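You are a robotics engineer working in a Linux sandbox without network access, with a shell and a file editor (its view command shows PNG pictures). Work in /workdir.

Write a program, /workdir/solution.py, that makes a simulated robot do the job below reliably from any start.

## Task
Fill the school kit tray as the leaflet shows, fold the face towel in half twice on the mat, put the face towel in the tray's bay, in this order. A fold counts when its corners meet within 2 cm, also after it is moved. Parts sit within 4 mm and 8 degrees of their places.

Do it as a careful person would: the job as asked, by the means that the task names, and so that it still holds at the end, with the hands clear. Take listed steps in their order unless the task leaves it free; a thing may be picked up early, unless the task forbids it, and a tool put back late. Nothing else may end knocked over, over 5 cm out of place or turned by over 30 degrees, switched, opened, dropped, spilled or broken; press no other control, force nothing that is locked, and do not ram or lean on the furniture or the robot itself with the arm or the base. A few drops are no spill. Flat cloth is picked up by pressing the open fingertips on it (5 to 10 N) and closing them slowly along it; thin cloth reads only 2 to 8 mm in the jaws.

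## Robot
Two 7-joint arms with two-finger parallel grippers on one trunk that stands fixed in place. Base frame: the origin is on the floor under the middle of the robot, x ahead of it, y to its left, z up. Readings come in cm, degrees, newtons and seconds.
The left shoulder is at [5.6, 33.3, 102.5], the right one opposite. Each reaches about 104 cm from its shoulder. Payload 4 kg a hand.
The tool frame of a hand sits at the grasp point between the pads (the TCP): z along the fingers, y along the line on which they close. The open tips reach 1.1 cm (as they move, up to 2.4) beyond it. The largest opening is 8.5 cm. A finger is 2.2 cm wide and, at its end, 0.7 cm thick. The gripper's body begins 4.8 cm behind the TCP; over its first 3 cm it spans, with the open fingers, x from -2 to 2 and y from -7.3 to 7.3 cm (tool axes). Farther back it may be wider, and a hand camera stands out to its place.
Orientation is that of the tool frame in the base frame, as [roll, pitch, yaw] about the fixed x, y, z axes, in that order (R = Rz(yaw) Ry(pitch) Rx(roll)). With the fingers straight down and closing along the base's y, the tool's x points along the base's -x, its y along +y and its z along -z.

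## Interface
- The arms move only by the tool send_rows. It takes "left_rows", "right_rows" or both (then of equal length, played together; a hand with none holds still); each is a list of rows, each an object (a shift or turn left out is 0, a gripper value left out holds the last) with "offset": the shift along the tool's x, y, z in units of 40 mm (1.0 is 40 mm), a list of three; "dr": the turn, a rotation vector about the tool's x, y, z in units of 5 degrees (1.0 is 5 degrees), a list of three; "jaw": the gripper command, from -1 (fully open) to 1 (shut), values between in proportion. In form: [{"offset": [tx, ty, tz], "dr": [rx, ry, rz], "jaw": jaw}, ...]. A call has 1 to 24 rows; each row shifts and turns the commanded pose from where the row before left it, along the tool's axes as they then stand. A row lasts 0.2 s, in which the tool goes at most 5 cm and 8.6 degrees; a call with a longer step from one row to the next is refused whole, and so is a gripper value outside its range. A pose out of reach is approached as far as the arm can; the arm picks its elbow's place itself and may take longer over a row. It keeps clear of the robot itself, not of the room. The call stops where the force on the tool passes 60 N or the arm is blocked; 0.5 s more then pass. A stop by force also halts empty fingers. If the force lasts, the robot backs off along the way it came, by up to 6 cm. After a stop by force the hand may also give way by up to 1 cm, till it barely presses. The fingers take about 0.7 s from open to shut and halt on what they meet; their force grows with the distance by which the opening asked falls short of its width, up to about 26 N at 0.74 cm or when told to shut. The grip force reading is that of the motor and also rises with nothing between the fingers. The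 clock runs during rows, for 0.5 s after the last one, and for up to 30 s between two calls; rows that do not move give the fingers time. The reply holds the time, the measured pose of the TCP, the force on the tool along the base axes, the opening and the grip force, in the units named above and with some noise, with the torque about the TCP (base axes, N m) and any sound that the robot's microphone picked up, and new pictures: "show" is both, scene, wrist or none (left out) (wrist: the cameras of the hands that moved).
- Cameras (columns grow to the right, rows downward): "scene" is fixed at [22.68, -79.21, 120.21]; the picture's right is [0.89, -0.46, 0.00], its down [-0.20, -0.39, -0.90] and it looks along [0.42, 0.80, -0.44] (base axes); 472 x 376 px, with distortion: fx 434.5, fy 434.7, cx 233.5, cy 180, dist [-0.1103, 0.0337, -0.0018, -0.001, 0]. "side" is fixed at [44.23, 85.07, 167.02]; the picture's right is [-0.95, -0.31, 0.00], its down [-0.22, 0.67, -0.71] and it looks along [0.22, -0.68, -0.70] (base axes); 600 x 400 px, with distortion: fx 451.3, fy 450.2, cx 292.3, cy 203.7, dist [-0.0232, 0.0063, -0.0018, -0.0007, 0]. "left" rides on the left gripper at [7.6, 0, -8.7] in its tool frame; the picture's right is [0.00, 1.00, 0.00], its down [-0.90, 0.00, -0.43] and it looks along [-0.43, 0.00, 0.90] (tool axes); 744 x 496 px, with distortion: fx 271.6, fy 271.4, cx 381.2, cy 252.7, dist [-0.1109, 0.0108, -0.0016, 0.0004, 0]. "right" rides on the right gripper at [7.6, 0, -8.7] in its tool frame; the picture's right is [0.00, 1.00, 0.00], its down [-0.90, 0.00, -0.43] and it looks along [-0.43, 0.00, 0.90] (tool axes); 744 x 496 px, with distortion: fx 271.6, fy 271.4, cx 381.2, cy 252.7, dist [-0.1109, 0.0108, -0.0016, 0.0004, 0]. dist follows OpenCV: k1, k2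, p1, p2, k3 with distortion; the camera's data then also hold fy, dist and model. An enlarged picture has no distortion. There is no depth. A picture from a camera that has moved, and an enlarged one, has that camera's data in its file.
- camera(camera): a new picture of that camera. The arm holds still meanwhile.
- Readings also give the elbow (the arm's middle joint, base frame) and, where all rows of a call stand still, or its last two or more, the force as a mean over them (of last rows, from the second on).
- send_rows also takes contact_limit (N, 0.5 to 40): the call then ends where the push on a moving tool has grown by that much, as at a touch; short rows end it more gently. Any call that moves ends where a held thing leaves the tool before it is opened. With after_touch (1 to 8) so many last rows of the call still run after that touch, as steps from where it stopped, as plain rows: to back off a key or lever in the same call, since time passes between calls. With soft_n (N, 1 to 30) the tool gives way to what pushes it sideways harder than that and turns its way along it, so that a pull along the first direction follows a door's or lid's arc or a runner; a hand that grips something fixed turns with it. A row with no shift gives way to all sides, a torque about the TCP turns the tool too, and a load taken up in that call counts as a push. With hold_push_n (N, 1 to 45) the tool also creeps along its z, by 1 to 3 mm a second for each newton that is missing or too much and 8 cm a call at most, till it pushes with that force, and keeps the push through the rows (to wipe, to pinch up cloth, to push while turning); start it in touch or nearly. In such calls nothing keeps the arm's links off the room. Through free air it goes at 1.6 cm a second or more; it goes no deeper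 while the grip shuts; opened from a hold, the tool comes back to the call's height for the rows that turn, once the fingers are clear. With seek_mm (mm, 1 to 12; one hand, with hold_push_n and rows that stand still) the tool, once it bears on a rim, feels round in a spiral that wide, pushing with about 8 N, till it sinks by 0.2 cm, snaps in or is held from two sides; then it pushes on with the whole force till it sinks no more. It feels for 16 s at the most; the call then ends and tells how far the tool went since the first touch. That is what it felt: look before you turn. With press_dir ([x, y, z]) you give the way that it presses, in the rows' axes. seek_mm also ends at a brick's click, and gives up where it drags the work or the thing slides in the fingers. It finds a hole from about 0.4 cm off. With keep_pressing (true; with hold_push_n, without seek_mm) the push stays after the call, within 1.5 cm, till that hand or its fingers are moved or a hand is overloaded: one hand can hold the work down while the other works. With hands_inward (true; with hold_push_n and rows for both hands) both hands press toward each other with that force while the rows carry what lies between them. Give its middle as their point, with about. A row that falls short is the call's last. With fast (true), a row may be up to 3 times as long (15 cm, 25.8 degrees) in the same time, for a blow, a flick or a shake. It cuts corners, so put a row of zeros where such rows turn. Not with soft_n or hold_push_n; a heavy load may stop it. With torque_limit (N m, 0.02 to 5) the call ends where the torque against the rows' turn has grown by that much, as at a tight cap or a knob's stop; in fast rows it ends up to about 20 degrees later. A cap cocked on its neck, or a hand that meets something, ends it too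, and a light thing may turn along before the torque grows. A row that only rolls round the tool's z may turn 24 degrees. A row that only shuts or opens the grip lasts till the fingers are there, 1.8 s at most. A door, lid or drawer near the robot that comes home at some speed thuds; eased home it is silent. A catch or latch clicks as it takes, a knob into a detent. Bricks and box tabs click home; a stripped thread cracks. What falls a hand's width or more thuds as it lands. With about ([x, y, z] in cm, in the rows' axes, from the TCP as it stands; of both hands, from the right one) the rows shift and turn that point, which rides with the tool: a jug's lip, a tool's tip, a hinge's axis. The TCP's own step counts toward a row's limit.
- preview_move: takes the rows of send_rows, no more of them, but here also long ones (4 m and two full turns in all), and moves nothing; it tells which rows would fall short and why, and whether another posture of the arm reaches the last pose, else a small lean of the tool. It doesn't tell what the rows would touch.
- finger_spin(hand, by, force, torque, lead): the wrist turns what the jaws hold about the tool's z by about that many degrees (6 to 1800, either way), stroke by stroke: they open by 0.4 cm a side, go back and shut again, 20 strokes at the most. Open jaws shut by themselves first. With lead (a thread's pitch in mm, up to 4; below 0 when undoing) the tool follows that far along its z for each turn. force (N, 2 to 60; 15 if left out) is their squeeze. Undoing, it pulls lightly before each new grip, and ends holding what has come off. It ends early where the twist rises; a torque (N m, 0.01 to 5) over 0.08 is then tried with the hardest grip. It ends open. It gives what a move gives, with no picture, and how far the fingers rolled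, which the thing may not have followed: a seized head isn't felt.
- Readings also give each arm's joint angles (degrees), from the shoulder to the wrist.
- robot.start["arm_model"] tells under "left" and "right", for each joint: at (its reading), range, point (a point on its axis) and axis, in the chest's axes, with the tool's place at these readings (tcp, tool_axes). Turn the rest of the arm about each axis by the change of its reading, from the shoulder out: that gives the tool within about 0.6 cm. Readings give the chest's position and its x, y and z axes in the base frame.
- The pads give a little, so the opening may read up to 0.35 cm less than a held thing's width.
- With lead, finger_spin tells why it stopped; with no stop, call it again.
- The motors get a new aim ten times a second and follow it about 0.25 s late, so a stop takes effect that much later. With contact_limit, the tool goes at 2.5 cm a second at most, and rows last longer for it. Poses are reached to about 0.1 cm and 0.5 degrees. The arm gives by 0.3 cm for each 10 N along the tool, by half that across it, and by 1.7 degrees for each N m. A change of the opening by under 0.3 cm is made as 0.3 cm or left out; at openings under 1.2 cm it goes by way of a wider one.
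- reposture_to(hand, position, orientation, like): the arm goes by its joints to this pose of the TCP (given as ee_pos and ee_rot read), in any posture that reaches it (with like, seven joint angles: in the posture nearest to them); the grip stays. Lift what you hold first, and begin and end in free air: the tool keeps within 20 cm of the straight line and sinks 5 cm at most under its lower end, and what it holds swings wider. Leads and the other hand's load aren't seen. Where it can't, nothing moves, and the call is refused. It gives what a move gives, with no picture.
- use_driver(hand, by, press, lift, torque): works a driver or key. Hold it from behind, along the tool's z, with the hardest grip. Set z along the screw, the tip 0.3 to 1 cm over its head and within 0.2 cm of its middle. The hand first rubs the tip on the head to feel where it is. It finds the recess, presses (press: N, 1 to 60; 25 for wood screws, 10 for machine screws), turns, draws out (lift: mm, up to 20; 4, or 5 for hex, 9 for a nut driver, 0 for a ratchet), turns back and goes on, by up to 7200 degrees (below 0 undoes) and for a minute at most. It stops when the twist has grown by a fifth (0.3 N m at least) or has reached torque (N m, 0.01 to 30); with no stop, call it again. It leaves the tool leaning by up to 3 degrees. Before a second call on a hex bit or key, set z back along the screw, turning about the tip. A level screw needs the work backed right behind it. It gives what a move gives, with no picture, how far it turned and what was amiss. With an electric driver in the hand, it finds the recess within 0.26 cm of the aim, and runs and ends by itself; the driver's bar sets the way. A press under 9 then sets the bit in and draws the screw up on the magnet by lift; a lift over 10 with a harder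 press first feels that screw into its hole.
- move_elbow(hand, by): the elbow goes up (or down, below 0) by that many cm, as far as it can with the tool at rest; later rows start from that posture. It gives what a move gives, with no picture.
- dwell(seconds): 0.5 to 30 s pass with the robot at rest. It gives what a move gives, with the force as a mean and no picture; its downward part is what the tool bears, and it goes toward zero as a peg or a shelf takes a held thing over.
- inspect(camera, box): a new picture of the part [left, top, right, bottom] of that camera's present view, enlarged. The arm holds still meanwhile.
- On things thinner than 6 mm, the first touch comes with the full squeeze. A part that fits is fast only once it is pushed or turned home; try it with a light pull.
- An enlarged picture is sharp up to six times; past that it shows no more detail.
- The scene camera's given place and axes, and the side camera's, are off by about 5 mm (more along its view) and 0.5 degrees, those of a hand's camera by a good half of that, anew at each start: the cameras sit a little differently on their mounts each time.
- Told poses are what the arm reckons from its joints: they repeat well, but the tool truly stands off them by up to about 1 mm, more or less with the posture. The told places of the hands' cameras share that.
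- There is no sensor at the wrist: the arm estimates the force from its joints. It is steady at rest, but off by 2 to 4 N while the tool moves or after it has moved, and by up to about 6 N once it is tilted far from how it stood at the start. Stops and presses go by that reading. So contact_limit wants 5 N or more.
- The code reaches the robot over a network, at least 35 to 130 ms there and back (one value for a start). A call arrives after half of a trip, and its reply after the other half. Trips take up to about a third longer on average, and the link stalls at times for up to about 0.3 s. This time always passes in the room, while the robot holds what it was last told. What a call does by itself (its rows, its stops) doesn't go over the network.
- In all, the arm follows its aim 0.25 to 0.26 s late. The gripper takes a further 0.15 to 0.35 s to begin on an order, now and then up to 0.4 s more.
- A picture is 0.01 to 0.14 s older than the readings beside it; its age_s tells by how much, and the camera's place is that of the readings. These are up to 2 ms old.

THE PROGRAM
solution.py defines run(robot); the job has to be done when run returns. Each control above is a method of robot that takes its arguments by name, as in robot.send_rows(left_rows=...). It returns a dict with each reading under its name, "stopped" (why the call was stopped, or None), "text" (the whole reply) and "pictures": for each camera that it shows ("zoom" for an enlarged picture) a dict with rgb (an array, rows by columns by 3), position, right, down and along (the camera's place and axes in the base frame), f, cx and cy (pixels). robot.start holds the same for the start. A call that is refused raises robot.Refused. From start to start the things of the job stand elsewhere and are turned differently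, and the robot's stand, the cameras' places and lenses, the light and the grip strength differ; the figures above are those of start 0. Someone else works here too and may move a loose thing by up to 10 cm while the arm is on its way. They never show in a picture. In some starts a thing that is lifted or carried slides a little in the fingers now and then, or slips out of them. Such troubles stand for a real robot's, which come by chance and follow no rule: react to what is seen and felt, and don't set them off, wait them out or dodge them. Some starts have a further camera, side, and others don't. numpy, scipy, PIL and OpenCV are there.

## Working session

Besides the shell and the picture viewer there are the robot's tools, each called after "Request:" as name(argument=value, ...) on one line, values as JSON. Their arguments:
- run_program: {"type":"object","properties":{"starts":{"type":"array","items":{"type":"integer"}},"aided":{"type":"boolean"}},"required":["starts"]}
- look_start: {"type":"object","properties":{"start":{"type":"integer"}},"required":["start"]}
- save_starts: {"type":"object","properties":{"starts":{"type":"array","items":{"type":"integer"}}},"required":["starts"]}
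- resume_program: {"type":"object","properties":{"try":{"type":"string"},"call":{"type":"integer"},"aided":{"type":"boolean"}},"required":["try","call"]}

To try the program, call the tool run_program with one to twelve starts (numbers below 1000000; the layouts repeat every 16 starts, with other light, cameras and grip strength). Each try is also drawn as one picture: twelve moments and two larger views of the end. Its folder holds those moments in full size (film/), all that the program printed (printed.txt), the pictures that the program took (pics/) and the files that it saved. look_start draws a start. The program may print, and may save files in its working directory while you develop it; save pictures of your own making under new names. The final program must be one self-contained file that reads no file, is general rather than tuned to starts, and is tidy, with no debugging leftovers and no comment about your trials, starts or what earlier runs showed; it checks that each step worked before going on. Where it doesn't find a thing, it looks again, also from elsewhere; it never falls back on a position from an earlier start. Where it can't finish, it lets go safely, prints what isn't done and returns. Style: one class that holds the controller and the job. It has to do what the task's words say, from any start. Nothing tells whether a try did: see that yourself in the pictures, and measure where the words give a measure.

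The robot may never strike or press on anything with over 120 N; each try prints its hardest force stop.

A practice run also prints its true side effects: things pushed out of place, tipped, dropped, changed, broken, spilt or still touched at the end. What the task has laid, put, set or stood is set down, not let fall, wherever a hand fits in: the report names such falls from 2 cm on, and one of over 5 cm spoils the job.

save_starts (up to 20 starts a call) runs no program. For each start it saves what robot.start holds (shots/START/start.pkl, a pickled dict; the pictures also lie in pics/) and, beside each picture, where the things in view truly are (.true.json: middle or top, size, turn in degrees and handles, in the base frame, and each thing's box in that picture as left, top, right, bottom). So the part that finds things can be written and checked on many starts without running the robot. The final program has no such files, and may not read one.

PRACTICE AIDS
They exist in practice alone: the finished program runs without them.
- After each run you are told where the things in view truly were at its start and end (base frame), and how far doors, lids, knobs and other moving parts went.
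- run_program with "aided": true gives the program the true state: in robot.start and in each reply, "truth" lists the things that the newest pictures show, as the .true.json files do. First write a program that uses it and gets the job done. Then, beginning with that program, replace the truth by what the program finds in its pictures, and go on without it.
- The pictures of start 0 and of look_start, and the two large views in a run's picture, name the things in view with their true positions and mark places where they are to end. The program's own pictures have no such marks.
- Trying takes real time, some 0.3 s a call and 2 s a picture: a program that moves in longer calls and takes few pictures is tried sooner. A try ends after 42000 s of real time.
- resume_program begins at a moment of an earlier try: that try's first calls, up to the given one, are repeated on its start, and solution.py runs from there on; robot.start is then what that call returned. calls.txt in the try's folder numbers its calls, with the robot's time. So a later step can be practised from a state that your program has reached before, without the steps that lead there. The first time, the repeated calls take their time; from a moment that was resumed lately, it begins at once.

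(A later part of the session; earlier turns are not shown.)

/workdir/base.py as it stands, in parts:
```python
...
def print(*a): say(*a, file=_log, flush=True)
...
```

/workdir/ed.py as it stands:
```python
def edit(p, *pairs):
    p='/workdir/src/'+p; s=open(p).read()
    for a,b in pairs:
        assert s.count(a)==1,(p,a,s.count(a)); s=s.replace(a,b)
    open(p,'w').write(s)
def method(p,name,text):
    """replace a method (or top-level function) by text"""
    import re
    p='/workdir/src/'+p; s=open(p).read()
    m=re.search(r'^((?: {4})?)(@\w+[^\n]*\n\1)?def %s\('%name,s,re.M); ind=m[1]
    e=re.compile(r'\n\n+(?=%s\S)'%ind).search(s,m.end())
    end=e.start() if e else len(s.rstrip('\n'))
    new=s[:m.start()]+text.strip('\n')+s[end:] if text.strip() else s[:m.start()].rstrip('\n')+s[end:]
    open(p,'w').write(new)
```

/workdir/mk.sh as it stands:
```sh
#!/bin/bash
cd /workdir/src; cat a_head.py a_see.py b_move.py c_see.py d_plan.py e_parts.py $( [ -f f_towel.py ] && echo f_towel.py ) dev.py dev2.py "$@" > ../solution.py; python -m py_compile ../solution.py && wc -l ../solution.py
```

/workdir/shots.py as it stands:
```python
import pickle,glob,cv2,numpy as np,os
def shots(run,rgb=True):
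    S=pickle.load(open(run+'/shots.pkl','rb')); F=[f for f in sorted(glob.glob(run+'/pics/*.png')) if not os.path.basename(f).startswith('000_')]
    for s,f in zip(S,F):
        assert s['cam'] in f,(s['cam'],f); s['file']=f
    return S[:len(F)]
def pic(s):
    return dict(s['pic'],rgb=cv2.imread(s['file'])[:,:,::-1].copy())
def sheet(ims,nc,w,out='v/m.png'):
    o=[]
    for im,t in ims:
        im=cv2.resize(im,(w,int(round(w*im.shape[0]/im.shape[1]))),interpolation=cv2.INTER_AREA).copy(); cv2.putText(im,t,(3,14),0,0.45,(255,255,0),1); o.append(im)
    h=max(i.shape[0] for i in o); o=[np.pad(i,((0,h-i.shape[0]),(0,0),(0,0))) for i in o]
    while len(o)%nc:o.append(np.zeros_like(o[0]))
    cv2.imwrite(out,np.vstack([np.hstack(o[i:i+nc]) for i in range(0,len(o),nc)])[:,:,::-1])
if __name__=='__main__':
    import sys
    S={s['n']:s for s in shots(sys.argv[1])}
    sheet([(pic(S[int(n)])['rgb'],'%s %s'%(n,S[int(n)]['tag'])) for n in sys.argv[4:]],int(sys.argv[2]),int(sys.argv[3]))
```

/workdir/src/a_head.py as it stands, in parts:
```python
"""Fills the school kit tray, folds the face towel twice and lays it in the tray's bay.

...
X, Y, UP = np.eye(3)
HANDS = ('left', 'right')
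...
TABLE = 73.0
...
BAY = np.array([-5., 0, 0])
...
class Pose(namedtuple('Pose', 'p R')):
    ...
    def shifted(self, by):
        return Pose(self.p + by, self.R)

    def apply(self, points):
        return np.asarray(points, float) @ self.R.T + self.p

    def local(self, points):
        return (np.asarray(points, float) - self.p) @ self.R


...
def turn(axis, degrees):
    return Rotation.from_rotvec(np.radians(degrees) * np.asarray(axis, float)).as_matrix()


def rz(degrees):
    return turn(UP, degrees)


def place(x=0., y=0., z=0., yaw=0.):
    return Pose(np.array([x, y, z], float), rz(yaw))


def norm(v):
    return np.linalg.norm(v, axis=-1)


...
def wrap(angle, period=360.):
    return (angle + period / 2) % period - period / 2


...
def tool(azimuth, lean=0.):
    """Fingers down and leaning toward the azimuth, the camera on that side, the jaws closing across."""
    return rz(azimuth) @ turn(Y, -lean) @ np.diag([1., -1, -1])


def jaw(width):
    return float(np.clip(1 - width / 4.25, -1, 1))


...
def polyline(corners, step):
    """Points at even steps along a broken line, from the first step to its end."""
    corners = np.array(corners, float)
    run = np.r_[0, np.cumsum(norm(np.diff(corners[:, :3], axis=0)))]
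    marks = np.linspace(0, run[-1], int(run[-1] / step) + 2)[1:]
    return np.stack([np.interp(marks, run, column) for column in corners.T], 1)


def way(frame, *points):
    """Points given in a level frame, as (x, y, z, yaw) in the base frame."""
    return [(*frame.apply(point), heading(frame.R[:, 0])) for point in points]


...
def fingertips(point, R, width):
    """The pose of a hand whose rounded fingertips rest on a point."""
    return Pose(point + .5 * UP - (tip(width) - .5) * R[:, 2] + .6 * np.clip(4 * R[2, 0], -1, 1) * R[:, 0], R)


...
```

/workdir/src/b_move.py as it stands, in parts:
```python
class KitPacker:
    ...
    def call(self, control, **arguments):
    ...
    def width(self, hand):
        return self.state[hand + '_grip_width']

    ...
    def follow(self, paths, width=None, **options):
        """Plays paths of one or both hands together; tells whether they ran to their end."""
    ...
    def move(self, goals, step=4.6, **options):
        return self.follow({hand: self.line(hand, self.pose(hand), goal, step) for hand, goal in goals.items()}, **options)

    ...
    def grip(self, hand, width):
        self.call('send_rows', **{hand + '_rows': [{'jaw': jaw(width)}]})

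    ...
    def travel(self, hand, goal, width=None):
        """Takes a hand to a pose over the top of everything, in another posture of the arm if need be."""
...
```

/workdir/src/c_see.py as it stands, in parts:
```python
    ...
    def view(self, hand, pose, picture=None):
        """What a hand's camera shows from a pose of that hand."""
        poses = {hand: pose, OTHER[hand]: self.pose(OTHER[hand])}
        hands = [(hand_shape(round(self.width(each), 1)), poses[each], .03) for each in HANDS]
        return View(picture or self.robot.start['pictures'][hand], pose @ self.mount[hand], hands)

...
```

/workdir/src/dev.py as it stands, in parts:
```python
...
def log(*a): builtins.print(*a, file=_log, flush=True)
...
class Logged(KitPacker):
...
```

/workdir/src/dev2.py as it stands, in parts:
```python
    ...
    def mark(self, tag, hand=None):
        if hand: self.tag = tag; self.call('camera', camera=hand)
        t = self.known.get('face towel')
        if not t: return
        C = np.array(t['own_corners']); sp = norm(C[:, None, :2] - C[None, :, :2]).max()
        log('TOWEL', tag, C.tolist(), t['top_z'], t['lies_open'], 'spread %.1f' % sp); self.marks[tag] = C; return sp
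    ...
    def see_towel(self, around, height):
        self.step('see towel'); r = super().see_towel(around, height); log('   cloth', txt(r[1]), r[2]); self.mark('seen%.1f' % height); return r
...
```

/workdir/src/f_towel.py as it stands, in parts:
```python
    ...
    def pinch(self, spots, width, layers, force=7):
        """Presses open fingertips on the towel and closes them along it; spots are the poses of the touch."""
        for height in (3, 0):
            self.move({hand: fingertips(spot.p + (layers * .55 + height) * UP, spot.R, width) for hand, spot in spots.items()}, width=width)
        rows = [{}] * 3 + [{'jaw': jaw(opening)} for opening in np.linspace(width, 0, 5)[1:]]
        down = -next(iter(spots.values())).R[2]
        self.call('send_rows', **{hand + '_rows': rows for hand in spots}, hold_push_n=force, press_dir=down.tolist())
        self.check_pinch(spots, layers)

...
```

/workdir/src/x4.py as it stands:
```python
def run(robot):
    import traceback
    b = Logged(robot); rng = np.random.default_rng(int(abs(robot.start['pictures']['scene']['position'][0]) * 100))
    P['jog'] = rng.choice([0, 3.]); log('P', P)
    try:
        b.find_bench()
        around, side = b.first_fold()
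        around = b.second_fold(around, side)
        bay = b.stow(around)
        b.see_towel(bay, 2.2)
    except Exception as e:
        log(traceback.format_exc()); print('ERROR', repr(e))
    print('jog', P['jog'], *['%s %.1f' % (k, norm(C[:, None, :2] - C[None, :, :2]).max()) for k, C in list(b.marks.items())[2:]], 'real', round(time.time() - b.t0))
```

```bash
cd /workdir; ls runs | tail -12; cut -c1-260 runs/019_start25/log.txt | tail -32; echo; cut -c1-260 runs/019_start23/log.txt | tail -22
```

```text
016_start26
016_start27
016_start28
017_start21
018_start16
018_start18
018_start21
018_start23
019_start19
019_start20
019_start23
019_start25
15 picture zoom calibrate
      fit support 0.71 [-0.2  0.1  0. ] [-0.   -0.01 -0.04] 0.1s
   mount left [ 0.2 -0.1 -0. ] [0.   0.01 0.04]
17 picture zoom calibrate
      fit support 0.94 [-0.11 -0.38 -0.2 ] [0.21 0.05 0.17] 0.4s
   tray [78.8  20.96 73.  ] yaw 45.0 tilt 0.0 err [-0.13  0.03] -0.0
== see towel real 79
18 t36 send 10 L [45.9  32.73 97.93] F [-0.5, -0.1, -0.2] w 8.52 0.1 q [63, 10, 51, 120, 24, 41, -74] 
      err [-0.03  0.09 -0.07] [-0.2  -0.05 -0.17]
20 picture left see towel
   cloth [60.31 46.02 73.  ] yaw 48.4 tilt 0.0 [31.45 30.66]
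TOWEL seen0.5 [[38.5, 44.1, 73.3], [61.5, 24.6, 73.4], [81.6, 47.3, 73.3], [58.6, 66.9, 73.6]] 73.6 1.0 spread 43.2
21 t42 send 16 L [81.08 47.32 84.33] F [-0.9, -0.1, -0.2] w 4.52 0.0 q [7, 61, 28, 53, -6, 48, -43] 
      err [0.05 0.06 0.11] [ 0.28 -0.13 -0.16]
22 t47 send 24 R [60.98 24.84 86.53] F [-0.6, -1.3, 1.5] w 4.52 0.2 q [49, 58, 9, 52, -13, 43, 10] 
23 t48 send 1 R [61.05 24.87 84.25] F [1.4, -1.9, 1.4] w 4.52 0.1 q [49, 60, 9, 53, -13, 40, 10] 
      err [-0.08  0.02  0.03] [0.04 0.2  0.19]
25 picture left corner
Traceback (most recent call last):
  File "solution.py", line 1597, in run
    around, side = b.first_fold()
                   ~~~~~~~~~~~~^^
  File "solution.py", line 1411, in first_fold
    seen = {hand: self.see_corner(hand, frame, -1, side, corners[hand], .5) for hand, side in sides.items()}
                  ~~~~~~~~~~~~~~~^^^^^^^^^^^^^^^^^^^^^^^^^^^^^^^^^^^^^^^^^^
  File "solution.py", line 1579, in see_corner
    self.tag = 'corner'; r = super().see_corner(hand, frame, x, y, expected, height); t = self.known.get('face towel')
                             ~~~~~~~~~~~~~~~~~~^^^^^^^^^^^^^^^^^^^^^^^^^^^^^^^^^^^^^
  File "solution.py", line 1351, in see_corner
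    raise Failed('the towel is not where it was')
<run_path>.Failed: the towel is not where it was


20 picture left see towel
   cloth [58.08 42.21 73.  ] yaw 51.4 tilt 0.0 [31.69 30.77]
TOWEL seen0.5 [[36.3, 39.0, 73.3], [60.3, 20.6, 73.4], [79.2, 44.4, 73.3], [55.2, 62.7, 73.6]] 73.6 1.0 spread 43.2
21 t42 send 15 L [78.97 45.07 84.25] F [-1.1, -0.4, 2.2] w 4.52 0.1 q [11, 64, 44, 49, -28, 61, -34] 
      err [ 0.05 -0.03  0.01] [ 0.08 -0.06 -0.19]
22 t47 send 24 R [60.83 21.3  84.18] F [1.5, 1.0, 1.1] w 4.52 0.0 q [46, 61, 7, 48, -11, 52, 13] 
      err [ 0.35 -0.04 -0.06] [ 0.08 -0.06 -0.19]
24 picture left corner
Traceback (most recent call last):
  File "solution.py", line 1597, in run
    around, side = b.first_fold()
                   ~~~~~~~~~~~~^^
  File "solution.py", line 1411, in first_fold
    seen = {hand: self.see_corner(hand, frame, -1, side, corners[hand], .5) for hand, side in sides.items()}
                  ~~~~~~~~~~~~~~~^^^^^^^^^^^^^^^^^^^^^^^^^^^^^^^^^^^^^^^^^^
  File "solution.py", line 1579, in see_corner
    self.tag = 'corner'; r = super().see_corner(hand, frame, x, y, expected, height); t = self.known.get('face towel')
                             ~~~~~~~~~~~~~~~~~~^^^^^^^^^^^^^^^^^^^^^^^^^^^^^^^^^^^^^
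  File "solution.py", line 1351, in see_corner
    raise Failed('the towel is not where it was')
<run_path>.Failed: the towel is not where it was
```

```bash
cd /workdir; python shots.py runs/019_start25 2 744 20 25
```

```text
(no output)
```

View /workdir/v/m.png

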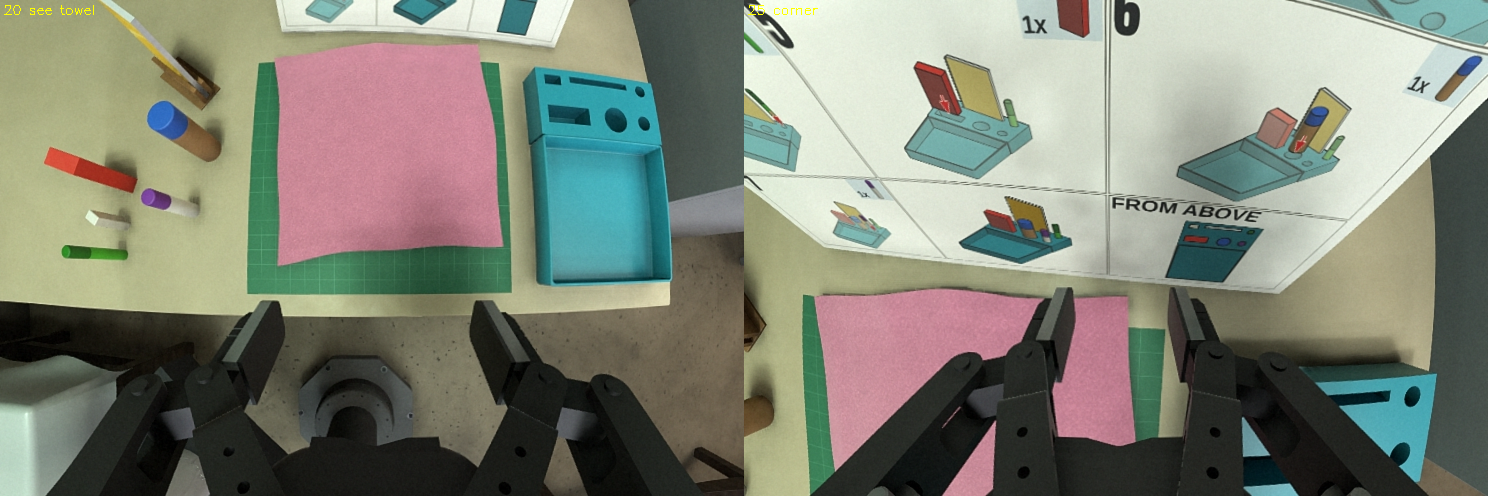

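```bash
cd /workdir; for s in 19 20; do grep -E "TOWEL|CORNER|cloth|^P " runs/019_start$s/log.txt | cut -c1-220; echo; done; ls runs/019_start19 runs/019_start19/pics; grep -E "send" runs/019_start19/log.txt | cut -c1-150 | tail -28
```

```text
P {'iv': 1.2, 'iu': 1.6, 'slack': 0.1, 'slack2': 0, 'steer': 1, 'short1': 4.2, 'shift': 1.2, 'pos': 7.4, 'ins': 2.3, 'short2': 4.0, 'skew': 0, 'w3': 8.4, 'off3': 0.5, 'hi': 9, 'x3': -4.2, 'jog': np.float64(3.0), 'rel': 1
   cloth [72.29 -6.92 73.  ] yaw -7.8 tilt 0.0 [31.5  30.91]
TOWEL seen0.5 [[58.3, 10.6, 73.3], [54.7, -19.4, 73.4], [84.8, -23.7, 73.3], [88.4, 6.3, 73.6]] 73.6 1.0 spread 43.3
   CORNER left -1 1.0 vs expected [-0.02 -0.04  0.  ] vs truth (0, array([ 0.46, -0.19]))
   CORNER right -1 -1.0 vs expected [-0.32 -0.14  0.  ] vs truth (1, array([0.03, 0.11]))
   CORNER left 1 1.0 vs expected [ 0.01 -1.25  0.  ] vs truth (3, array([ 0.24, -0.18]))
   CORNER right 1 -1.0 vs expected [-1.06 -1.    0.  ] vs truth (2, array([-0.35,  0.11]))
   cloth [65.66 -6.13 73.  ] yaw 83.5 tilt 0.0 [30.78 15.22]
TOWEL seen1.0 [[74.3, 8.1, 74.2], [71.0, -20.9, 73.9], [70.3, -22.2, 73.3], [74.2, 7.7, 73.4]] 74.8 0.53 spread 30.6
   CORNER right -1 -1.0 vs expected [-0.26 -0.22  0.  ] vs truth (1, array([-1.12,  0.5 ])) (2, array([ 0.25, -0.05]))
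   CORNER right 1 -1.0 vs expected [-1.26  0.48  0.  ] vs truth (0, array([ 0.16, -0.02])) (3, array([ 0.57, -0.07]))
   cloth [66.74  0.35 73.  ] yaw 83.8 tilt 0.0 [15.31 16.44]
TOWEL seen1.8 [[74.1, 7.0, 73.9], [74.8, 7.0, 74.8], [74.0, 5.9, 75.3], [73.9, 6.6, 73.3]] 76.5 0.28 spread 1.4
TOWEL laid [[72.4, -32.4, 74.3], [73.0, -32.6, 75.2], [72.9, -34.3, 75.7], [71.6, -31.1, 73.9]] 79.2 0.19 spread 3.5
TOWEL jogged [[73.0, -31.4, 74.2], [73.5, -31.2, 75.3], [73.5, -33.0, 75.7], [71.6, -31.1, 73.7]] 79.2 0.18 spread 2.7
   cloth [ 65.91 -37.54  73.  ] yaw 85.2 tilt 0.0 [14.52 16.47]
TOWEL seen2.2 [[73.0, -31.3, 74.2], [73.6, -31.1, 75.1], [73.6, -32.8, 75.6], [71.6, -31.1, 73.7]] 77.6 0.24 spread 2.6

P {'iv': 1.2, 'iu': 1.6, 'slack': 0.1, 'slack2': 0, 'steer': 1, 'short1': 4.2, 'shift': 1.2, 'pos': 7.4, 'ins': 2.3, 'short2': 4.0, 'skew': 0, 'w3': 8.4, 'off3': 0.5, 'hi': 9, 'x3': -4.2, 'jog': np.float64(3.0), 'rel': 1
   cloth [71.05  3.42 73.  ] yaw 6.8 tilt 0.0 [31.71 30.91]
TOWEL seen0.5 [[53.2, 17.0, 73.3], [57.5, -13.0, 73.4], [87.6, -9.2, 73.3], [83.3, 20.6, 73.6]] 73.6 1.0 spread 43.2
   CORNER left -1 1.0 vs expected [-0.06  0.09  0.  ] vs truth (0, array([ 0.21, -0.28]))
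   CORNER right -1 -1.0 vs expected [-0.49  0.3   0.  ] vs truth (1, array([-0.04,  0.09]))
   CORNER left 1 1.0 vs expected [-0.62  0.1   0.  ] vs truth (3, array([ 0.21, -0.23]))
   CORNER right 1 -1.0 vs expected [0.05 0.58 0.  ] vs truth (2, array([-0.4,  0.2]))
   cloth [65.94  3.33 73.  ] yaw 102.8 tilt 0.0 [31.87 15.38]
TOWEL seen1.0 [[69.0, 20.6, 73.8], [76.1, -8.2, 74.3], [75.7, -10.0, 73.3], [69.9, 19.2, 73.4]] 74.8 0.55 spread 31.3
   CORNER right -1 -1.0 vs expected [-0.16 -0.02  0.  ] vs truth (1, array([-1.49,  0.89])) (2, array([0.18, 0.1 ]))
   CORNER right 1 -1.0 vs expected [-1.05  0.13  0.  ] vs truth (0, array([-0.05,  0.11])) (3, array([1.51, 0.67]))
   cloth [64.82 10.01 73.  ] yaw 104.8 tilt 0.0 [15.76 16.03]
TOWEL seen1.8 [[69.1, 19.5, 73.6], [69.7, 19.4, 74.4], [69.1, 18.2, 75.3], [70.0, 18.2, 73.4]] 76.5 0.28 spread 1.6
TOWEL laid [[73.2, -22.3, 74.2], [73.7, -22.6, 75.1], [72.9, -23.7, 75.8], [71.9, -21.1, 73.9]] 78.6 0.21 spread 2.8
TOWEL jogged [[73.8, -21.8, 74.2], [74.2, -21.8, 74.9], [73.5, -22.7, 75.8], [72.2, -20.9, 73.7]] 78.7 0.2 spread 2.2
   cloth [ 65.34 -26.63  73.  ] yaw 81.2 tilt 0.0 [14.92 15.78]
TOWEL seen2.2 [[73.8, -21.7, 74.2], [74.1, -21.4, 74.7], [73.6, -22.2, 75.8], [72.3, -20.9, 73.7]] 78.1 0.23 spread 1.9

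runs/019_start19:
calls.txt
film
film.png
log.txt
pics
printed.txt
shots.pkl
solution.py

runs/019_start19/pics:
000_left.json
000_left.png
000_right.json
000_right.png
000_scene.json
000_scene.png
000_side.json
000_side.png
005_left.json
005_left.png
007_right.json
007_right.png
012_zoom.json
012_zoom.png
018_zoom.json
018_zoom.png
020_zoom.json
020_zoom.png
025_right.json
025_right.png
031_left.json
031_left.png
033_right.json
033_right.png
040_left.json
040_left.png
043_right.json
043_right.png
052_right.json
052_right.png
056_right.json
056_right.png
063_right.json
063_right.png
071_right.json
071_right.png
080_right.json
080_right.png
082_right.json
082_right.png
088_right.json
088_right.png
30 t60 send 14 R [ 58.65 -18.25  84.83] F [0.1, 3.7, 0.0] w 0.43 37.4 q [-18, 54, -54, 84, 38, 59, 42] 
35 t65 send 9 L [70.18  8.26 77.02] F [-0.7, -3.0, 3.2] w 0.41 37.5 q [10, 68, -19, 44, 8, 68, 79] 
35 t65 send 9 R [ 65.57 -18.97  77.29] F [-1.2, 3.9, 5.3] w 0.43 37.5 q [-14, 65, -50, 72, 42, 57, 45] 
36 t67 send 1 L [70.12  8.19 77.11] F [-0.7, 0.4, 1.0] w 2.99 0.1 q [11, 68, -19, 44, 8, 67, 79] 
36 t67 send 1 R [ 65.6  -18.82  77.35] F [0.7, -0.2, 0.4] w 3.04 0.0 q [-14, 65, -50, 72, 42, 57, 45] 
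37 t68 send 4 L [70.32  8.53 81.91] F [0.3, 1.6, 0.8] w 2.99 0.0 q [11, 65, -19, 42, 8, 73, 79] 
37 t68 send 4 R [ 65.54 -19.27  81.91] F [0.3, 0.8, -0.5] w 3.04 0.1 q [-14, 61, -51, 70, 39, 62, 46] 
38 t73 send 21 L [ 43.21  52.17 100.07] F [0.4, 1.6, 0.5] w 2.99 0.1 q [-26, 12, 6, 103, -8, 57, 36] 
39 t78 send 19 R [48.48 -4.92 97.87] F [-1.0, -0.4, 0.7] w 8.53 0.0 q [45, 18, 0, 105, 31, 40, -66] 
42 t82 send 12 R [ 63.08 -18.78  85.12] F [-0.7, 0.3, 1.5] w 4.52 0.1 q [16, 38, -2, 94, 19, 30, -40] 
45 t84 send 2 R [ 63.31 -18.78  79.21] F [-0.7, 0.3, 1.7] w 4.52 0.0 q [18, 44, 0, 96, 21, 23, -42] 
46 t85 send 1 R [ 63.36 -18.79  76.32] F [0.2, -0.2, 0.9] w 4.52 0.0 q [20, 47, 3, 97, 21, 18, -44] 
47 t88 send 7 R [ 63.42 -18.76  76.04] F [-1.2, 0.5, 7.2] w 0.96 37.5 q [20, 48, 3, 97, 21, 17, -44] 
48 t91 send 13 R [64.85 -4.04 85.1 ] F [-0.2, 0.8, 1.1] w 0.72 27.4 q [33, 47, 1, 76, 17, 43, -50] 
51 t96 send 8 R [66.05  3.8  77.84] F [-0.9, -0.6, 3.4] w 0.72 27.8 q [39, 59, 3, 64, 16, 44, -54] 
52 t98 send 1 R [66.05  3.81 77.86] F [-0.8, 0.2, 0.7] w 3.51 0.2 q [39, 59, 3, 64, 16, 44, -54] 
53 t99 send 4 R [66.06  3.82 82.88] F [-1.8, 0.7, 1.0] w 3.51 0.0 q [38, 55, 2, 62, 16, 49, -52] 
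54 t102 send 13 R [49.83 -0.35 98.01] F [0.0, 0.3, 0.8] w 8.53 0.1 q [51, 23, 5, 97, 27, 43, -64] 
57 t107 send 13 R [66.73 -3.56 82.29] F [-1.6, -1.4, 1.2] w 8.53 0.0 q [32, 51, 2, 73, 17, 41, -48] 
58 t107 send 1 R [66.77 -3.5  79.55] F [0.0, 0.8, 1.1] w 8.53 0.0 q [32, 53, 2, 74, 16, 38, -49] 
59 t108 send 1 R [66.69 -3.71 76.46] F [-0.5, -0.2, 0.7] w 8.53 0.1 q [33, 56, 3, 75, 17, 34, -50] 
60 t113 send 7 R [66.89 -3.14 76.66] F [-1.6, 3.2, 13.1] w 1.65 37.4 q [33, 56, 3, 75, 17, 33, -50] 
61 t118 send 24 R [ 65.47 -35.09  82.26] F [1.1, 0.8, -0.4] w 1.57 32.7 q [-8, 42, -10, 95, 16, 25, -11] 
62 t120 send 5 R [ 65.51 -40.54  77.34] F [-0.6, 3.7, 6.9] w 1.59 33.5 q [-16, 47, -11, 96, 17, 19, -6] 
64 t121 send 5 R [ 65.89 -38.51  77.28] F [-1.3, -7.1, 7.9] w 1.57 32.3 q [-11, 47, -9, 96, 17, 18, -8] 
66 t122 send 3 R [ 65.73 -39.07  77.52] F [0.2, 0.7, -0.5] w 5.57 0.2 q [-13, 47, -10, 96, 16, 19, -7] 
67 t124 send 5 R [ 65.64 -39.09  83.47] F [0.2, -0.3, 0.1] w 5.57 0.1 q [-16, 41, -14, 94, 18, 27, -8] 
68 t127 send 13 R [ 49.93 -36.34  97.99] F [0.2, -0.8, -0.3] w 8.53 0.1 q [-32, 8, -28, 120, 1, 25, 5] 
```

```bash
cd /workdir; grep picture runs/019_start19/log.txt | tail -10; python shots.py runs/019_start19 3 620 41 50 56 63 65 70
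```

```text
26 picture right corner
32 picture left corner
34 picture right corner
41 picture right see towel
44 picture right corner
50 picture right corner
56 picture right see towel
63 picture right laid
65 picture right jogged
70 picture right see towel
```

View /workdir/v/m.png

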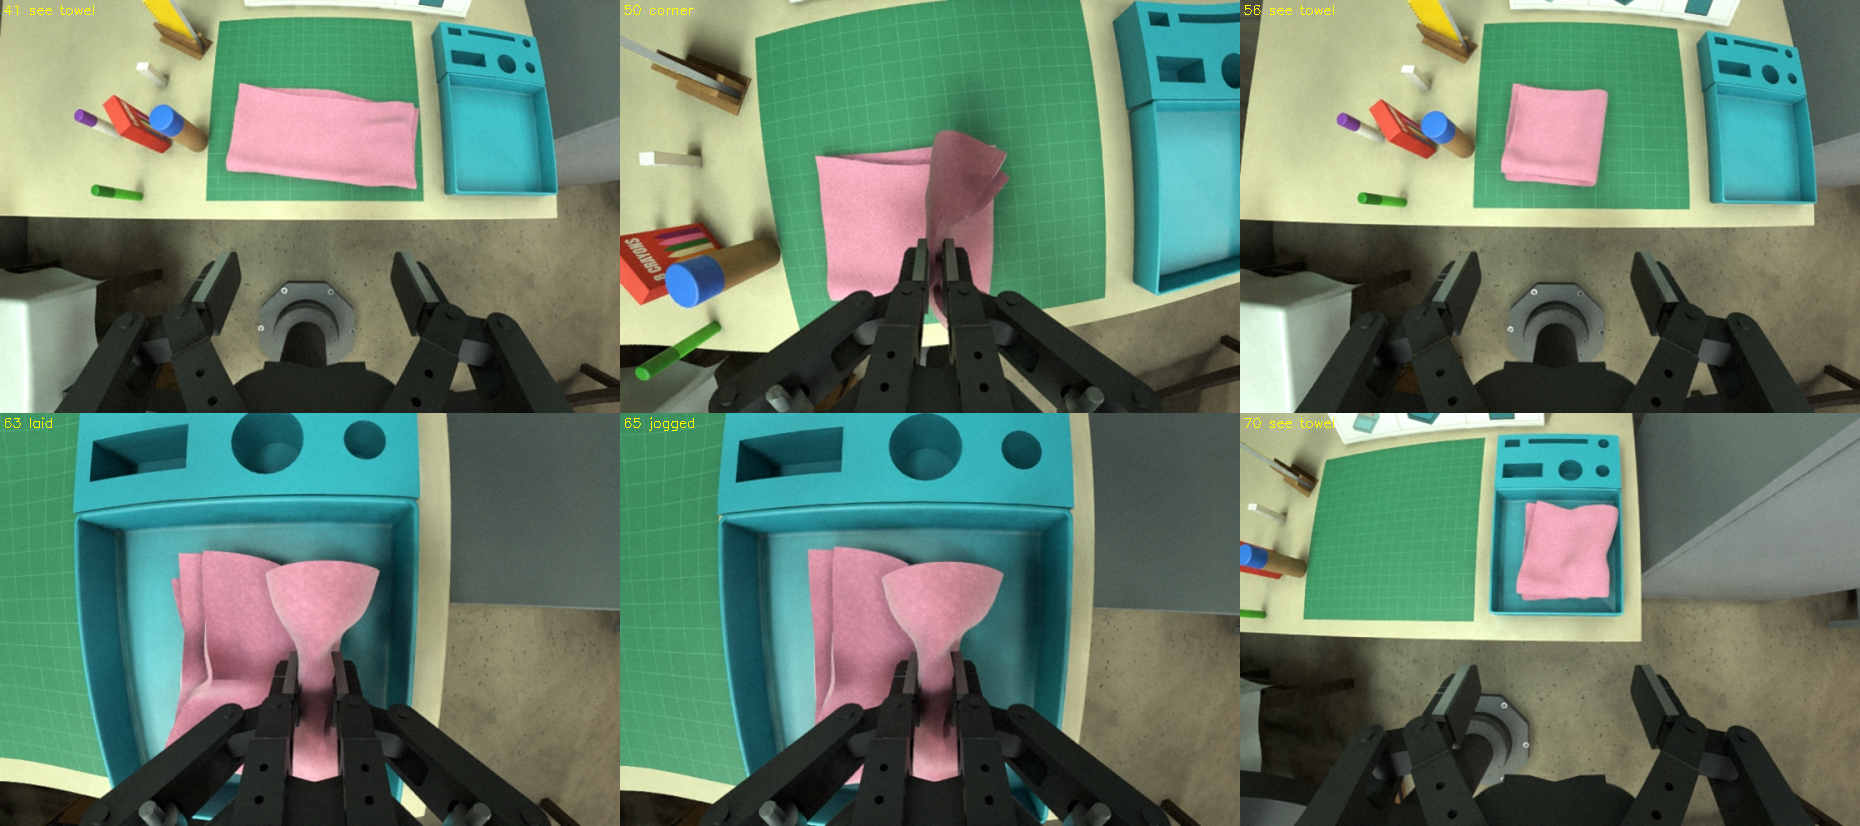

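```bash
cd /workdir; nproc; sed -n 50,60p runs/019_start19/calls.txt | cut -c1-100; grep -n "see towel" runs/019_start20/log.txt; cat > src/x5.py <<'EOF'
def rel(b, tag, R, hand=None):
    b.mark(tag, hand); C = b.marks[tag]
    d = (C - C[0]) @ R
    sp = norm(C[:, None, :2] - C[None, :, :2]).max()
    print('%-7s' % tag, 'c1', d[1, :2].round(1), 'c2', d[2, :2].round(1), 'c3', d[3, :2].round(1), 'sp %.1f' % sp, 'w', b.width(hand or 'right'), 'top', b.known['face towel']['top_z'])

def tips(frame, A, B, axes):
    """pose and width for trailing tip A and leading tip B (x, z)"""
    d = np.subtract(A, B); w = norm(d); t = np.degrees(np.arctan2(d[1], d[0])); m = np.add(A, B) / 2
    return fingertips(frame.apply([m[0], 0, m[1]]), frame.R @ turn(Y, -t) @ axes, w), w

def play(b, hand, frame, keys, axes, n):
    keys = np.array(keys, float); ts = np.linspace(0, len(keys) - 1, n + 1)[1:]
    pts = np.stack([np.interp(ts, range(len(keys)), c) for c in keys.T], 1)
    steps = [tips(frame, p[:2], p[2:], axes) for p in pts]
    rows = []
    for pose, w in steps:
        some = b.rows(hand, [pose]); b.aim[hand] = pose
        some[0]['jaw'] = jaw(w); rows += some
    b.call('send_rows', **{hand + '_rows': rows})
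    b.aim[hand] = steps[-1][0]

def run(robot):
    import traceback
    st = dict(robot.start); st['pictures'] = {h: robot.camera(camera=h)['pictures'][h] for h in HANDS}
    class R2:
        start = st; Refused = robot.Refused
        def __getattr__(s, k): return getattr(robot, k)
    b = Logged(R2()); hand = 'right'
    try:
        b.call('camera', camera=hand)
        t = b.known["tray's bay"]; yaw = wrap(t['yaw'] + 90, 180)
        b.bench = b.tray = place(*t['top'][:2], TABLE, yaw) @ place(5)
        outline, frame, size = b.see_towel(b.bench @ place(-5, 37, 0, 90), 1.8)
        rel(b, 'before', frame.R)
        axes = tool(-90, Q['lean'])
        spot = frame @ place(-size[0] / 2); d, h = Q['d'], Q['h']
        A, B = (d, h), (Q['b0'], Q['bz'])
        pose, w = tips(spot, A, B, axes)
        b.travel(hand, pose.shifted(4 * UP), width=w)
        b.move({hand: pose}, 1.)
        A1, B1 = Q['A1'], Q['B1']
        play(b, hand, spot, [A + B, A1 + B1], axes, 8)
        aim = b.aim[hand]; b.grip(hand, 0); b.aim[hand] = aim
        rel(b, 'pinched', frame.R, hand)
        tilt0 = np.degrees(np.arctan2(A1[1] - B1[1], A1[0] - B1[0])); m = np.add(A1, B1) / 2
        bay = b.tray @ place(*BAY, 90); x, hi = Q['x'], Q['hi']
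        keys = [(*p, tl) for p, tl in zip(way(spot, (m[0], 0, m[1]), (m[0] - 1, 0, hi)) + way(bay, (Q['xa'], 0, hi), (4, 0, Q['h2']), (x + 2.5, 0, 5), (x + .7, 0, 2.7), (x, 0, Q['z'])),
                                         (tilt0, Q['tc'], Q['tc'], Q['tc'], Q['tl'], Q['tl'], Q['tl']))]
        b.follow({hand: [fingertips(v[:3], rz(v[3]) @ turn(Y, -v[4]) @ axes, 1.6) for v in polyline(keys, Q['step'])]})
        rel(b, 'laid', bay.R, hand)
        here = b.pose(hand); o = Q['open']
        b.move({hand: here.shifted(bay.R @ [-o / 2, 0, .3])}, .5, width=1.6 + o)
        b.move({hand: b.pose(hand).shifted(bay.R @ [-1, 0, 6])}, 1.2)
        rel(b, 'final', bay.R, hand)
    except Exception as e:
        log(traceback.format_exc()); print('ERROR', repr(e))
Q = dict(lean=10, d=3.2, h=1.7, b0=-1.5, bz=.25, A1=(3.2, 1.7), B1=(1.5, 1.1), x=-4.5, hi=9, xa=14, h2=9, z=1.9, tc=18, tl=15, step=1.6, open=2.5)
EOF
cat > q.sh <<'EOF'
#!/bin/bash
# q.sh main 'overrides'
cd /workdir; echo "Q.update($2)" > src/_q.py; ./mk.sh $1 _q.py >/dev/null
EOF
chmod +x q.sh; ./q.sh x5.py ""
```

```text
2
50 92.5 s camera
51 95.5 s send_rows
52 97.7 s send_rows
53 99.0 s send_rows
54 102.2 s send_rows
55 103.2 s dwell
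56 103.2 s camera
57 106.6 s send_rows
58 107.3 s send_rows
59 108.2 s send_rows
60 112.8 s send_rows
38:== see towel real 74
41:19 picture left see towel
80:== see towel real 306
85:40 picture left see towel
108:== see towel real 512
113:57 picture left see towel
138:== see towel real 829
141:72 picture right see towel
```

Request:
resume_program(try="019_start19", call=55, aided=true)

```text
start 19: the program ran to its end; ended at 134 s after 18 calls; force stops 0; side effects: none; picture: runs/020_start19/film.png
truly, at the start (base frame, cm): crayon box middle [65.9, 22.9, 77.7], turned -142.0 degrees; yellow squared notebook middle [84.7, 19.8, 80.6], turned -121.0 degrees; eraser middle [76.1, 23.3, 75.8], turned -97.0 degrees; pencil tube middle [64.7, 15.3, 78.0], turned -20.0 degrees; glue stick middle [67.1, 31.4, 77.2], turned -101.0 degrees; highlighter middle [55.4, 26.0, 77.5], turned -110.0 degrees; face towel middle [72.0, -6.9, 73.3], its own corners [[58.3, 10.6, 73.3], [54.7, -19.4, 73.4], [84.8, -23.7, 73.3], [88.4, 6.3, 73.6]], 100% lying open; mat top [71.6, -4.5, 73.0], turned -90.0 degrees; tray's bay top [65.6, -36.0, 73.4], turned -90.0 degrees; kit tray middle [70.6, -36.0, 74.7], turned -90.0 degrees
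truly, at the end (base frame, cm): crayon box middle [65.9, 22.9, 77.7], turned -142.0 degrees; yellow squared notebook middle [84.7, 19.8, 80.6], turned -121.0 degrees; eraser middle [76.1, 23.3, 75.8], turned -97.0 degrees; pencil tube middle [64.7, 15.3, 78.0], turned -20.0 degrees; glue stick middle [67.1, 31.4, 77.2], turned -101.0 degrees; highlighter middle [55.4, 26.0, 77.5], turned -110.0 degrees; face towel middle [65.4, -34.7, 74.6], its own corners [[72.7, -27.4, 74.3], [73.5, -28.0, 75.2], [73.7, -30.1, 75.4], [72.4, -27.1, 73.8]], 28% lying open; mat top [71.6, -4.5, 73.0], turned -90.0 degrees; tray's bay top [65.6, -36.0, 73.4], turned -90.0 degrees; kit tray middle [70.6, -36.0, 74.7], turned -90.0 degrees; left steel cupboard door middle [70.7, -83.8, 92.0], turned to 0.0 degrees (shut 0.0, open 105.0)
truly, parts that move: left steel cupboard door turns from 0 (shut) to 105 (open) degrees: 0 at the start, 0 to 0 on the way, 0 at the end
before  c1 [ 0.  -0.7] c2 [-1.1  0. ] c3 [-0.4  0.2] sp 1.4 w 8.53 top 76.5
pinched c1 [ 0.  -0.7] c2 [-1.4  0. ] c3 [-0.3  0.2] sp 1.6 w 0.87 top 77.0
laid    c1 [-0.6 -0.8] c2 [-2.7 -1. ] c3 [0.3 0.2] sp 3.2 w 0.87 top 77.6
final   c1 [-0.6 -0.8] c2 [-2.7 -1. ] c3 [0.3 0.3] sp 3.3 w 4.09 top 77.1
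```

```bash
cd /workdir; cut -c1-170 runs/020_start19/log.txt | grep -v err; ls runs/020_start19/pics runs/020_start19/film
```

```text
1 picture right 
== see towel real 1
2 t107 send 16 R [ 43.05 -51.98 100.08] F [0.5, -0.1, 0.6] w 8.53 0.1 q [-14, 12, 21, 104, -11, 57, 40] 
3 t112 send 16 L [49.45  1.02 97.78] F [1.6, 0.8, 0.6] w 8.53 0.0 q [41, 23, -10, 98, 36, 46, -71] 
5 picture left see towel
   cloth [66.95  0.59 73.  ] yaw 86.6 tilt 0.0 [15.56 16.04]
TOWEL seen1.8 [[74.1, 7.0, 73.9], [74.8, 7.0, 74.8], [74.0, 5.9, 75.3], [73.9, 6.6, 73.3]] 76.5 0.28 spread 1.4
TOWEL before [[74.1, 7.0, 73.9], [74.8, 7.0, 74.8], [74.0, 5.9, 75.3], [73.9, 6.6, 73.3]] 76.5 0.28 spread 1.4
6 t118 send 21 R [66.9  -6.9  80.18] F [1.6, -1.0, -0.4] w 4.93 0.2 q [21, 51, 7, 77, -28, 39, -3] 
7 t120 send 5 R [66.61 -6.79 76.07] F [0.3, 0.2, 2.1] w 4.93 0.0 q [21, 55, 5, 78, -29, 34, -1] 
8 t122 send 8 R [66.65 -5.44 76.71] F [0.5, 0.8, 0.8] w 1.71 1.3 q [19, 55, 3, 78, -31, 34, 1] 
9 t124 send 1 R [66.67 -5.39 76.98] F [0.7, 0.0, 2.9] w 0.87 30.8 q [19, 54, 3, 78, -31, 34, 1] 
10 picture right pinched
TOWEL pinched [[74.1, 7.0, 73.9], [74.8, 7.0, 74.8], [74.0, 5.6, 75.3], [73.9, 6.7, 73.4]] 77.0 0.26 spread 1.6
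11 t130 send 24 R [ 65.87 -35.38  82.34] F [0.3, 0.4, 0.7] w 0.84 31.0 q [-10, 47, 2, 81, -27, 48, 28] 
12 t131 send 5 R [ 65.9  -40.87  77.38] F [-1.4, 1.8, 2.3] w 0.87 31.3 q [-16, 53, 1, 79, -27, 46, 34] 
13 picture right laid
TOWEL laid [[72.6, -27.4, 74.3], [73.4, -28.0, 75.3], [73.6, -30.1, 75.5], [72.4, -27.1, 73.8]] 77.6 0.26 spread 3.2
14 t132 send 3 R [ 65.97 -42.23  77.5 ] F [0.7, 1.2, -1.4] w 4.09 0.1 q [-17, 53, 2, 78, -26, 46, 35] 
15 t134 send 6 R [ 66.09 -43.31  83.46] F [0.2, 0.3, -1.6] w 4.09 0.1 q [-17, 48, 3, 75, -24, 54, 32] 
16 picture right final
TOWEL final [[72.7, -27.4, 74.3], [73.5, -28.0, 75.2], [73.7, -30.1, 75.4], [72.4, -27.1, 73.8]] 77.1 0.28 spread 3.3
runs/020_start19/film:
00_0s.png
01_15s.png
02_23s.png
03_34s.png
04_50s.png
05_62s.png
06_68s.png
07_83s.png
08_96s.png
09_112s.png
10_118s.png
11_134s.png

runs/020_start19/pics:
072_left.json
072_left.png
073_right.json
073_right.png
074_right.json
074_right.png
079_left.json
079_left.png
085_right.json
085_right.png
089_right.json
089_right.png
092_right.json
092_right.png
```

```bash
cd /workdir; cat > pv.py <<'EOF'
import sys,glob,cv2
from shots import sheet
run,nc,w=sys.argv[1:4]
F=[f for k in sys.argv[4:] for f in sorted(glob.glob('runs/%s/%s*.png'%(run,k if '/' in k else 'pics/'+k)))]
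sheet([(cv2.imread(f)[:,:,::-1],f.split('/')[-1]) for f in F],int(nc),int(w))
EOF
python pv.py 020_start19 3 560 085 089 092
```

```text
(no output)
```

View /workdir/v/m.png

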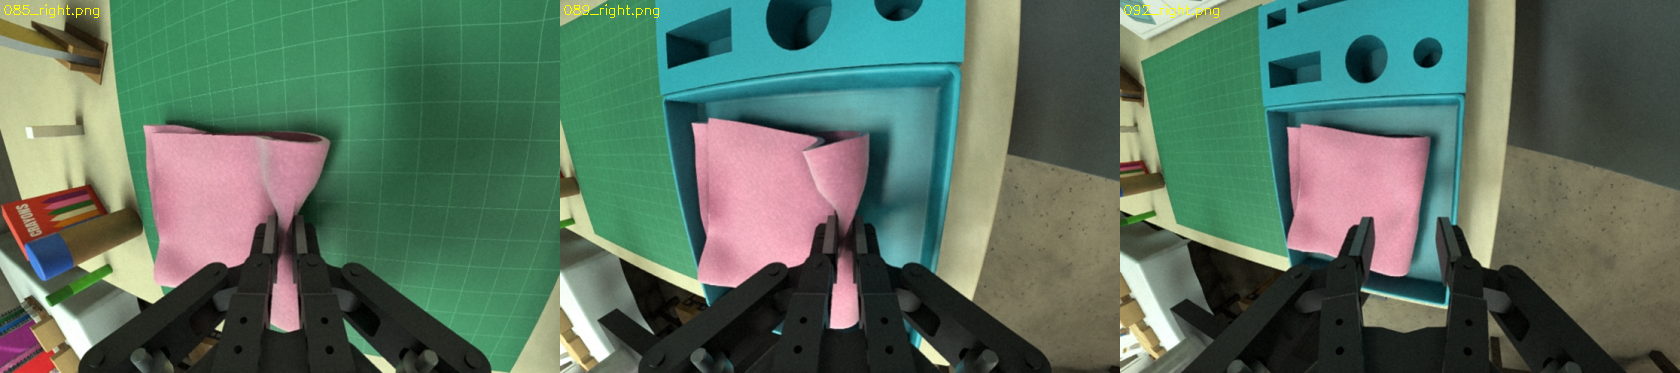

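```bash
cd /workdir; python - <<'EOF'
from ed import *
edit('x5.py', ("        outline, frame, size = b.see_towel(b.bench @ place(-5, 37, 0, 90), 1.8)\n",
"""        hand = Q.get('hand', 'right'); cam = Q.get('cam', hand)
        outline = b.outline(b.view(cam, b.pose(cam), st['pictures'][cam]), 1.8)
        (x, y), _, angle = cv2.minAreaRect(outline[:, :2].astype(np.float32))
        frame = place(x, y, TABLE, yaw + 90 + wrap(angle - yaw - 90, 90)); size = np.ptp(frame.local(outline), axis=0)[:2]
"""), ("[A + B, A1 + B1], axes, 8)", "[A + B] + Q['mid'] + [A1 + B1], axes, 10)"), ("dict(lean=10,", "dict(mid=[], lean=10,"))
EOF
./q.sh x5.py "d=5.5,h=1.4,b0=-1.3,mid=[(5.5,1.4,1,.25),(5.5,1.4,3,.3)],A1=(5.5,1.4),B1=(3.9,.7),x=-3.5"
```

```text
(no output)
```

Request:
resume_program(try="019_start19", call=55, aided=true)

```text
start 19: the program ran to its end; ended at 127 s after 14 calls; force stops 0; side effects: none; picture: runs/021_start19/film.png
truly, at the start (base frame, cm): crayon box middle [65.9, 22.9, 77.7], turned -142.0 degrees; yellow squared notebook middle [84.7, 19.8, 80.6], turned -121.0 degrees; eraser middle [76.1, 23.3, 75.8], turned -97.0 degrees; pencil tube middle [64.7, 15.3, 78.0], turned -20.0 degrees; glue stick middle [67.1, 31.4, 77.2], turned -101.0 degrees; highlighter middle [55.4, 26.0, 77.5], turned -110.0 degrees; face towel middle [72.0, -6.9, 73.3], its own corners [[58.3, 10.6, 73.3], [54.7, -19.4, 73.4], [84.8, -23.7, 73.3], [88.4, 6.3, 73.6]], 100% lying open; mat top [71.6, -4.5, 73.0], turned -90.0 degrees; tray's bay top [65.6, -36.0, 73.4], turned -90.0 degrees; kit tray middle [70.6, -36.0, 74.7], turned -90.0 degrees
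truly, at the end (base frame, cm): crayon box middle [65.9, 22.9, 77.7], turned -142.0 degrees; yellow squared notebook middle [84.7, 19.8, 80.6], turned -121.0 degrees; eraser middle [76.1, 23.3, 75.8], turned -97.0 degrees; pencil tube middle [64.7, 15.3, 78.0], turned -20.0 degrees; glue stick middle [67.1, 31.4, 77.2], turned -101.0 degrees; highlighter middle [55.4, 26.0, 77.5], turned -110.0 degrees; face towel middle [65.6, -36.2, 74.8], its own corners [[72.4, -29.2, 74.3], [73.4, -29.6, 75.0], [73.2, -31.1, 75.7], [72.1, -27.2, 74.1]], 26% lying open; mat top [71.6, -4.5, 73.0], turned -90.0 degrees; tray's bay top [65.6, -36.0, 73.4], turned -90.0 degrees; kit tray middle [70.6, -36.0, 74.7], turned -90.0 degrees; left steel cupboard door middle [70.7, -83.8, 92.0], turned to 0.0 degrees (shut 0.0, open 105.0); tall riser middle [18.0, 80.5, 79.0], turned 0.0 degrees
truly, parts that move: left steel cupboard door turns from 0 (shut) to 105 (open) degrees: 0 at the start, 0 to 0 on the way, 0 at the end
before  c1 [ 0.1 -0.7] c2 [-1.1 -0. ] c3 [-0.4  0.2] sp 1.4 w 8.53 top 76.5
pinched c1 [ 0.1 -0.7] c2 [-1.1  0.1] c3 [-0.4  0.2] sp 1.4 w 1.19 top 77.3
laid    c1 [-0.4 -1. ] c2 [-1.9 -0.7] c3 [1.8 0.4] sp 3.9 w 1.16 top 78.2
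final   c1 [-0.4 -1. ] c2 [-1.9 -0.8] c3 [2.  0.3] sp 4.1 w 4.15 top 77.2
```

```bash
cd /workdir; d=$(ls runs | tail -1); grep send runs/$d/log.txt | cut -c1-100; python pv.py $d 3 560 08 09
```

```text
2 t110 send 14 R [65.9  -5.08 79.47] F [-0.6, -1.1, -0.3] w 6.93 0.1 q [20, 53, -8, 73, 5, 40, -34] 
3 t112 send 5 R [65.88 -5.04 75.5 ] F [1.0, 0.0, 1.9] w 6.93 0.6 q [19, 57, -8, 74, 4, 36, -33] 
4 t115 send 10 R [65.94 -2.99 76.27] F [0.6, -1.0, 1.1] w 1.68 5.1 q [8, 57, -20, 80, -1, 25, -24] 
5 t116 send 1 R [65.94 -2.96 76.3 ] F [0.9, -0.3, 1.7] w 1.19 33.5 q [8, 57, -20, 80, -1, 25, -24] 
7 t122 send 24 R [ 65.61 -33.34  83.75] F [-0.1, 1.3, 0.3] w 1.16 33.5 q [-24, 49, -27, 81, 2, 45, 5
8 t124 send 6 R [ 65.61 -39.9   77.29] F [-0.5, 2.3, 1.2] w 1.16 32.5 q [-29, 56, -26, 80, 6, 41, 9]
10 t125 send 3 R [ 65.54 -41.09  77.54] F [1.1, 2.0, 0.0] w 4.15 0.0 q [-30, 56, -26, 80, 6, 42, 10]
11 t127 send 6 R [ 65.54 -42.1   83.58] F [1.1, -0.8, -1.4] w 4.15 0.0 q [-32, 51, -27, 77, 5, 49, 1
```

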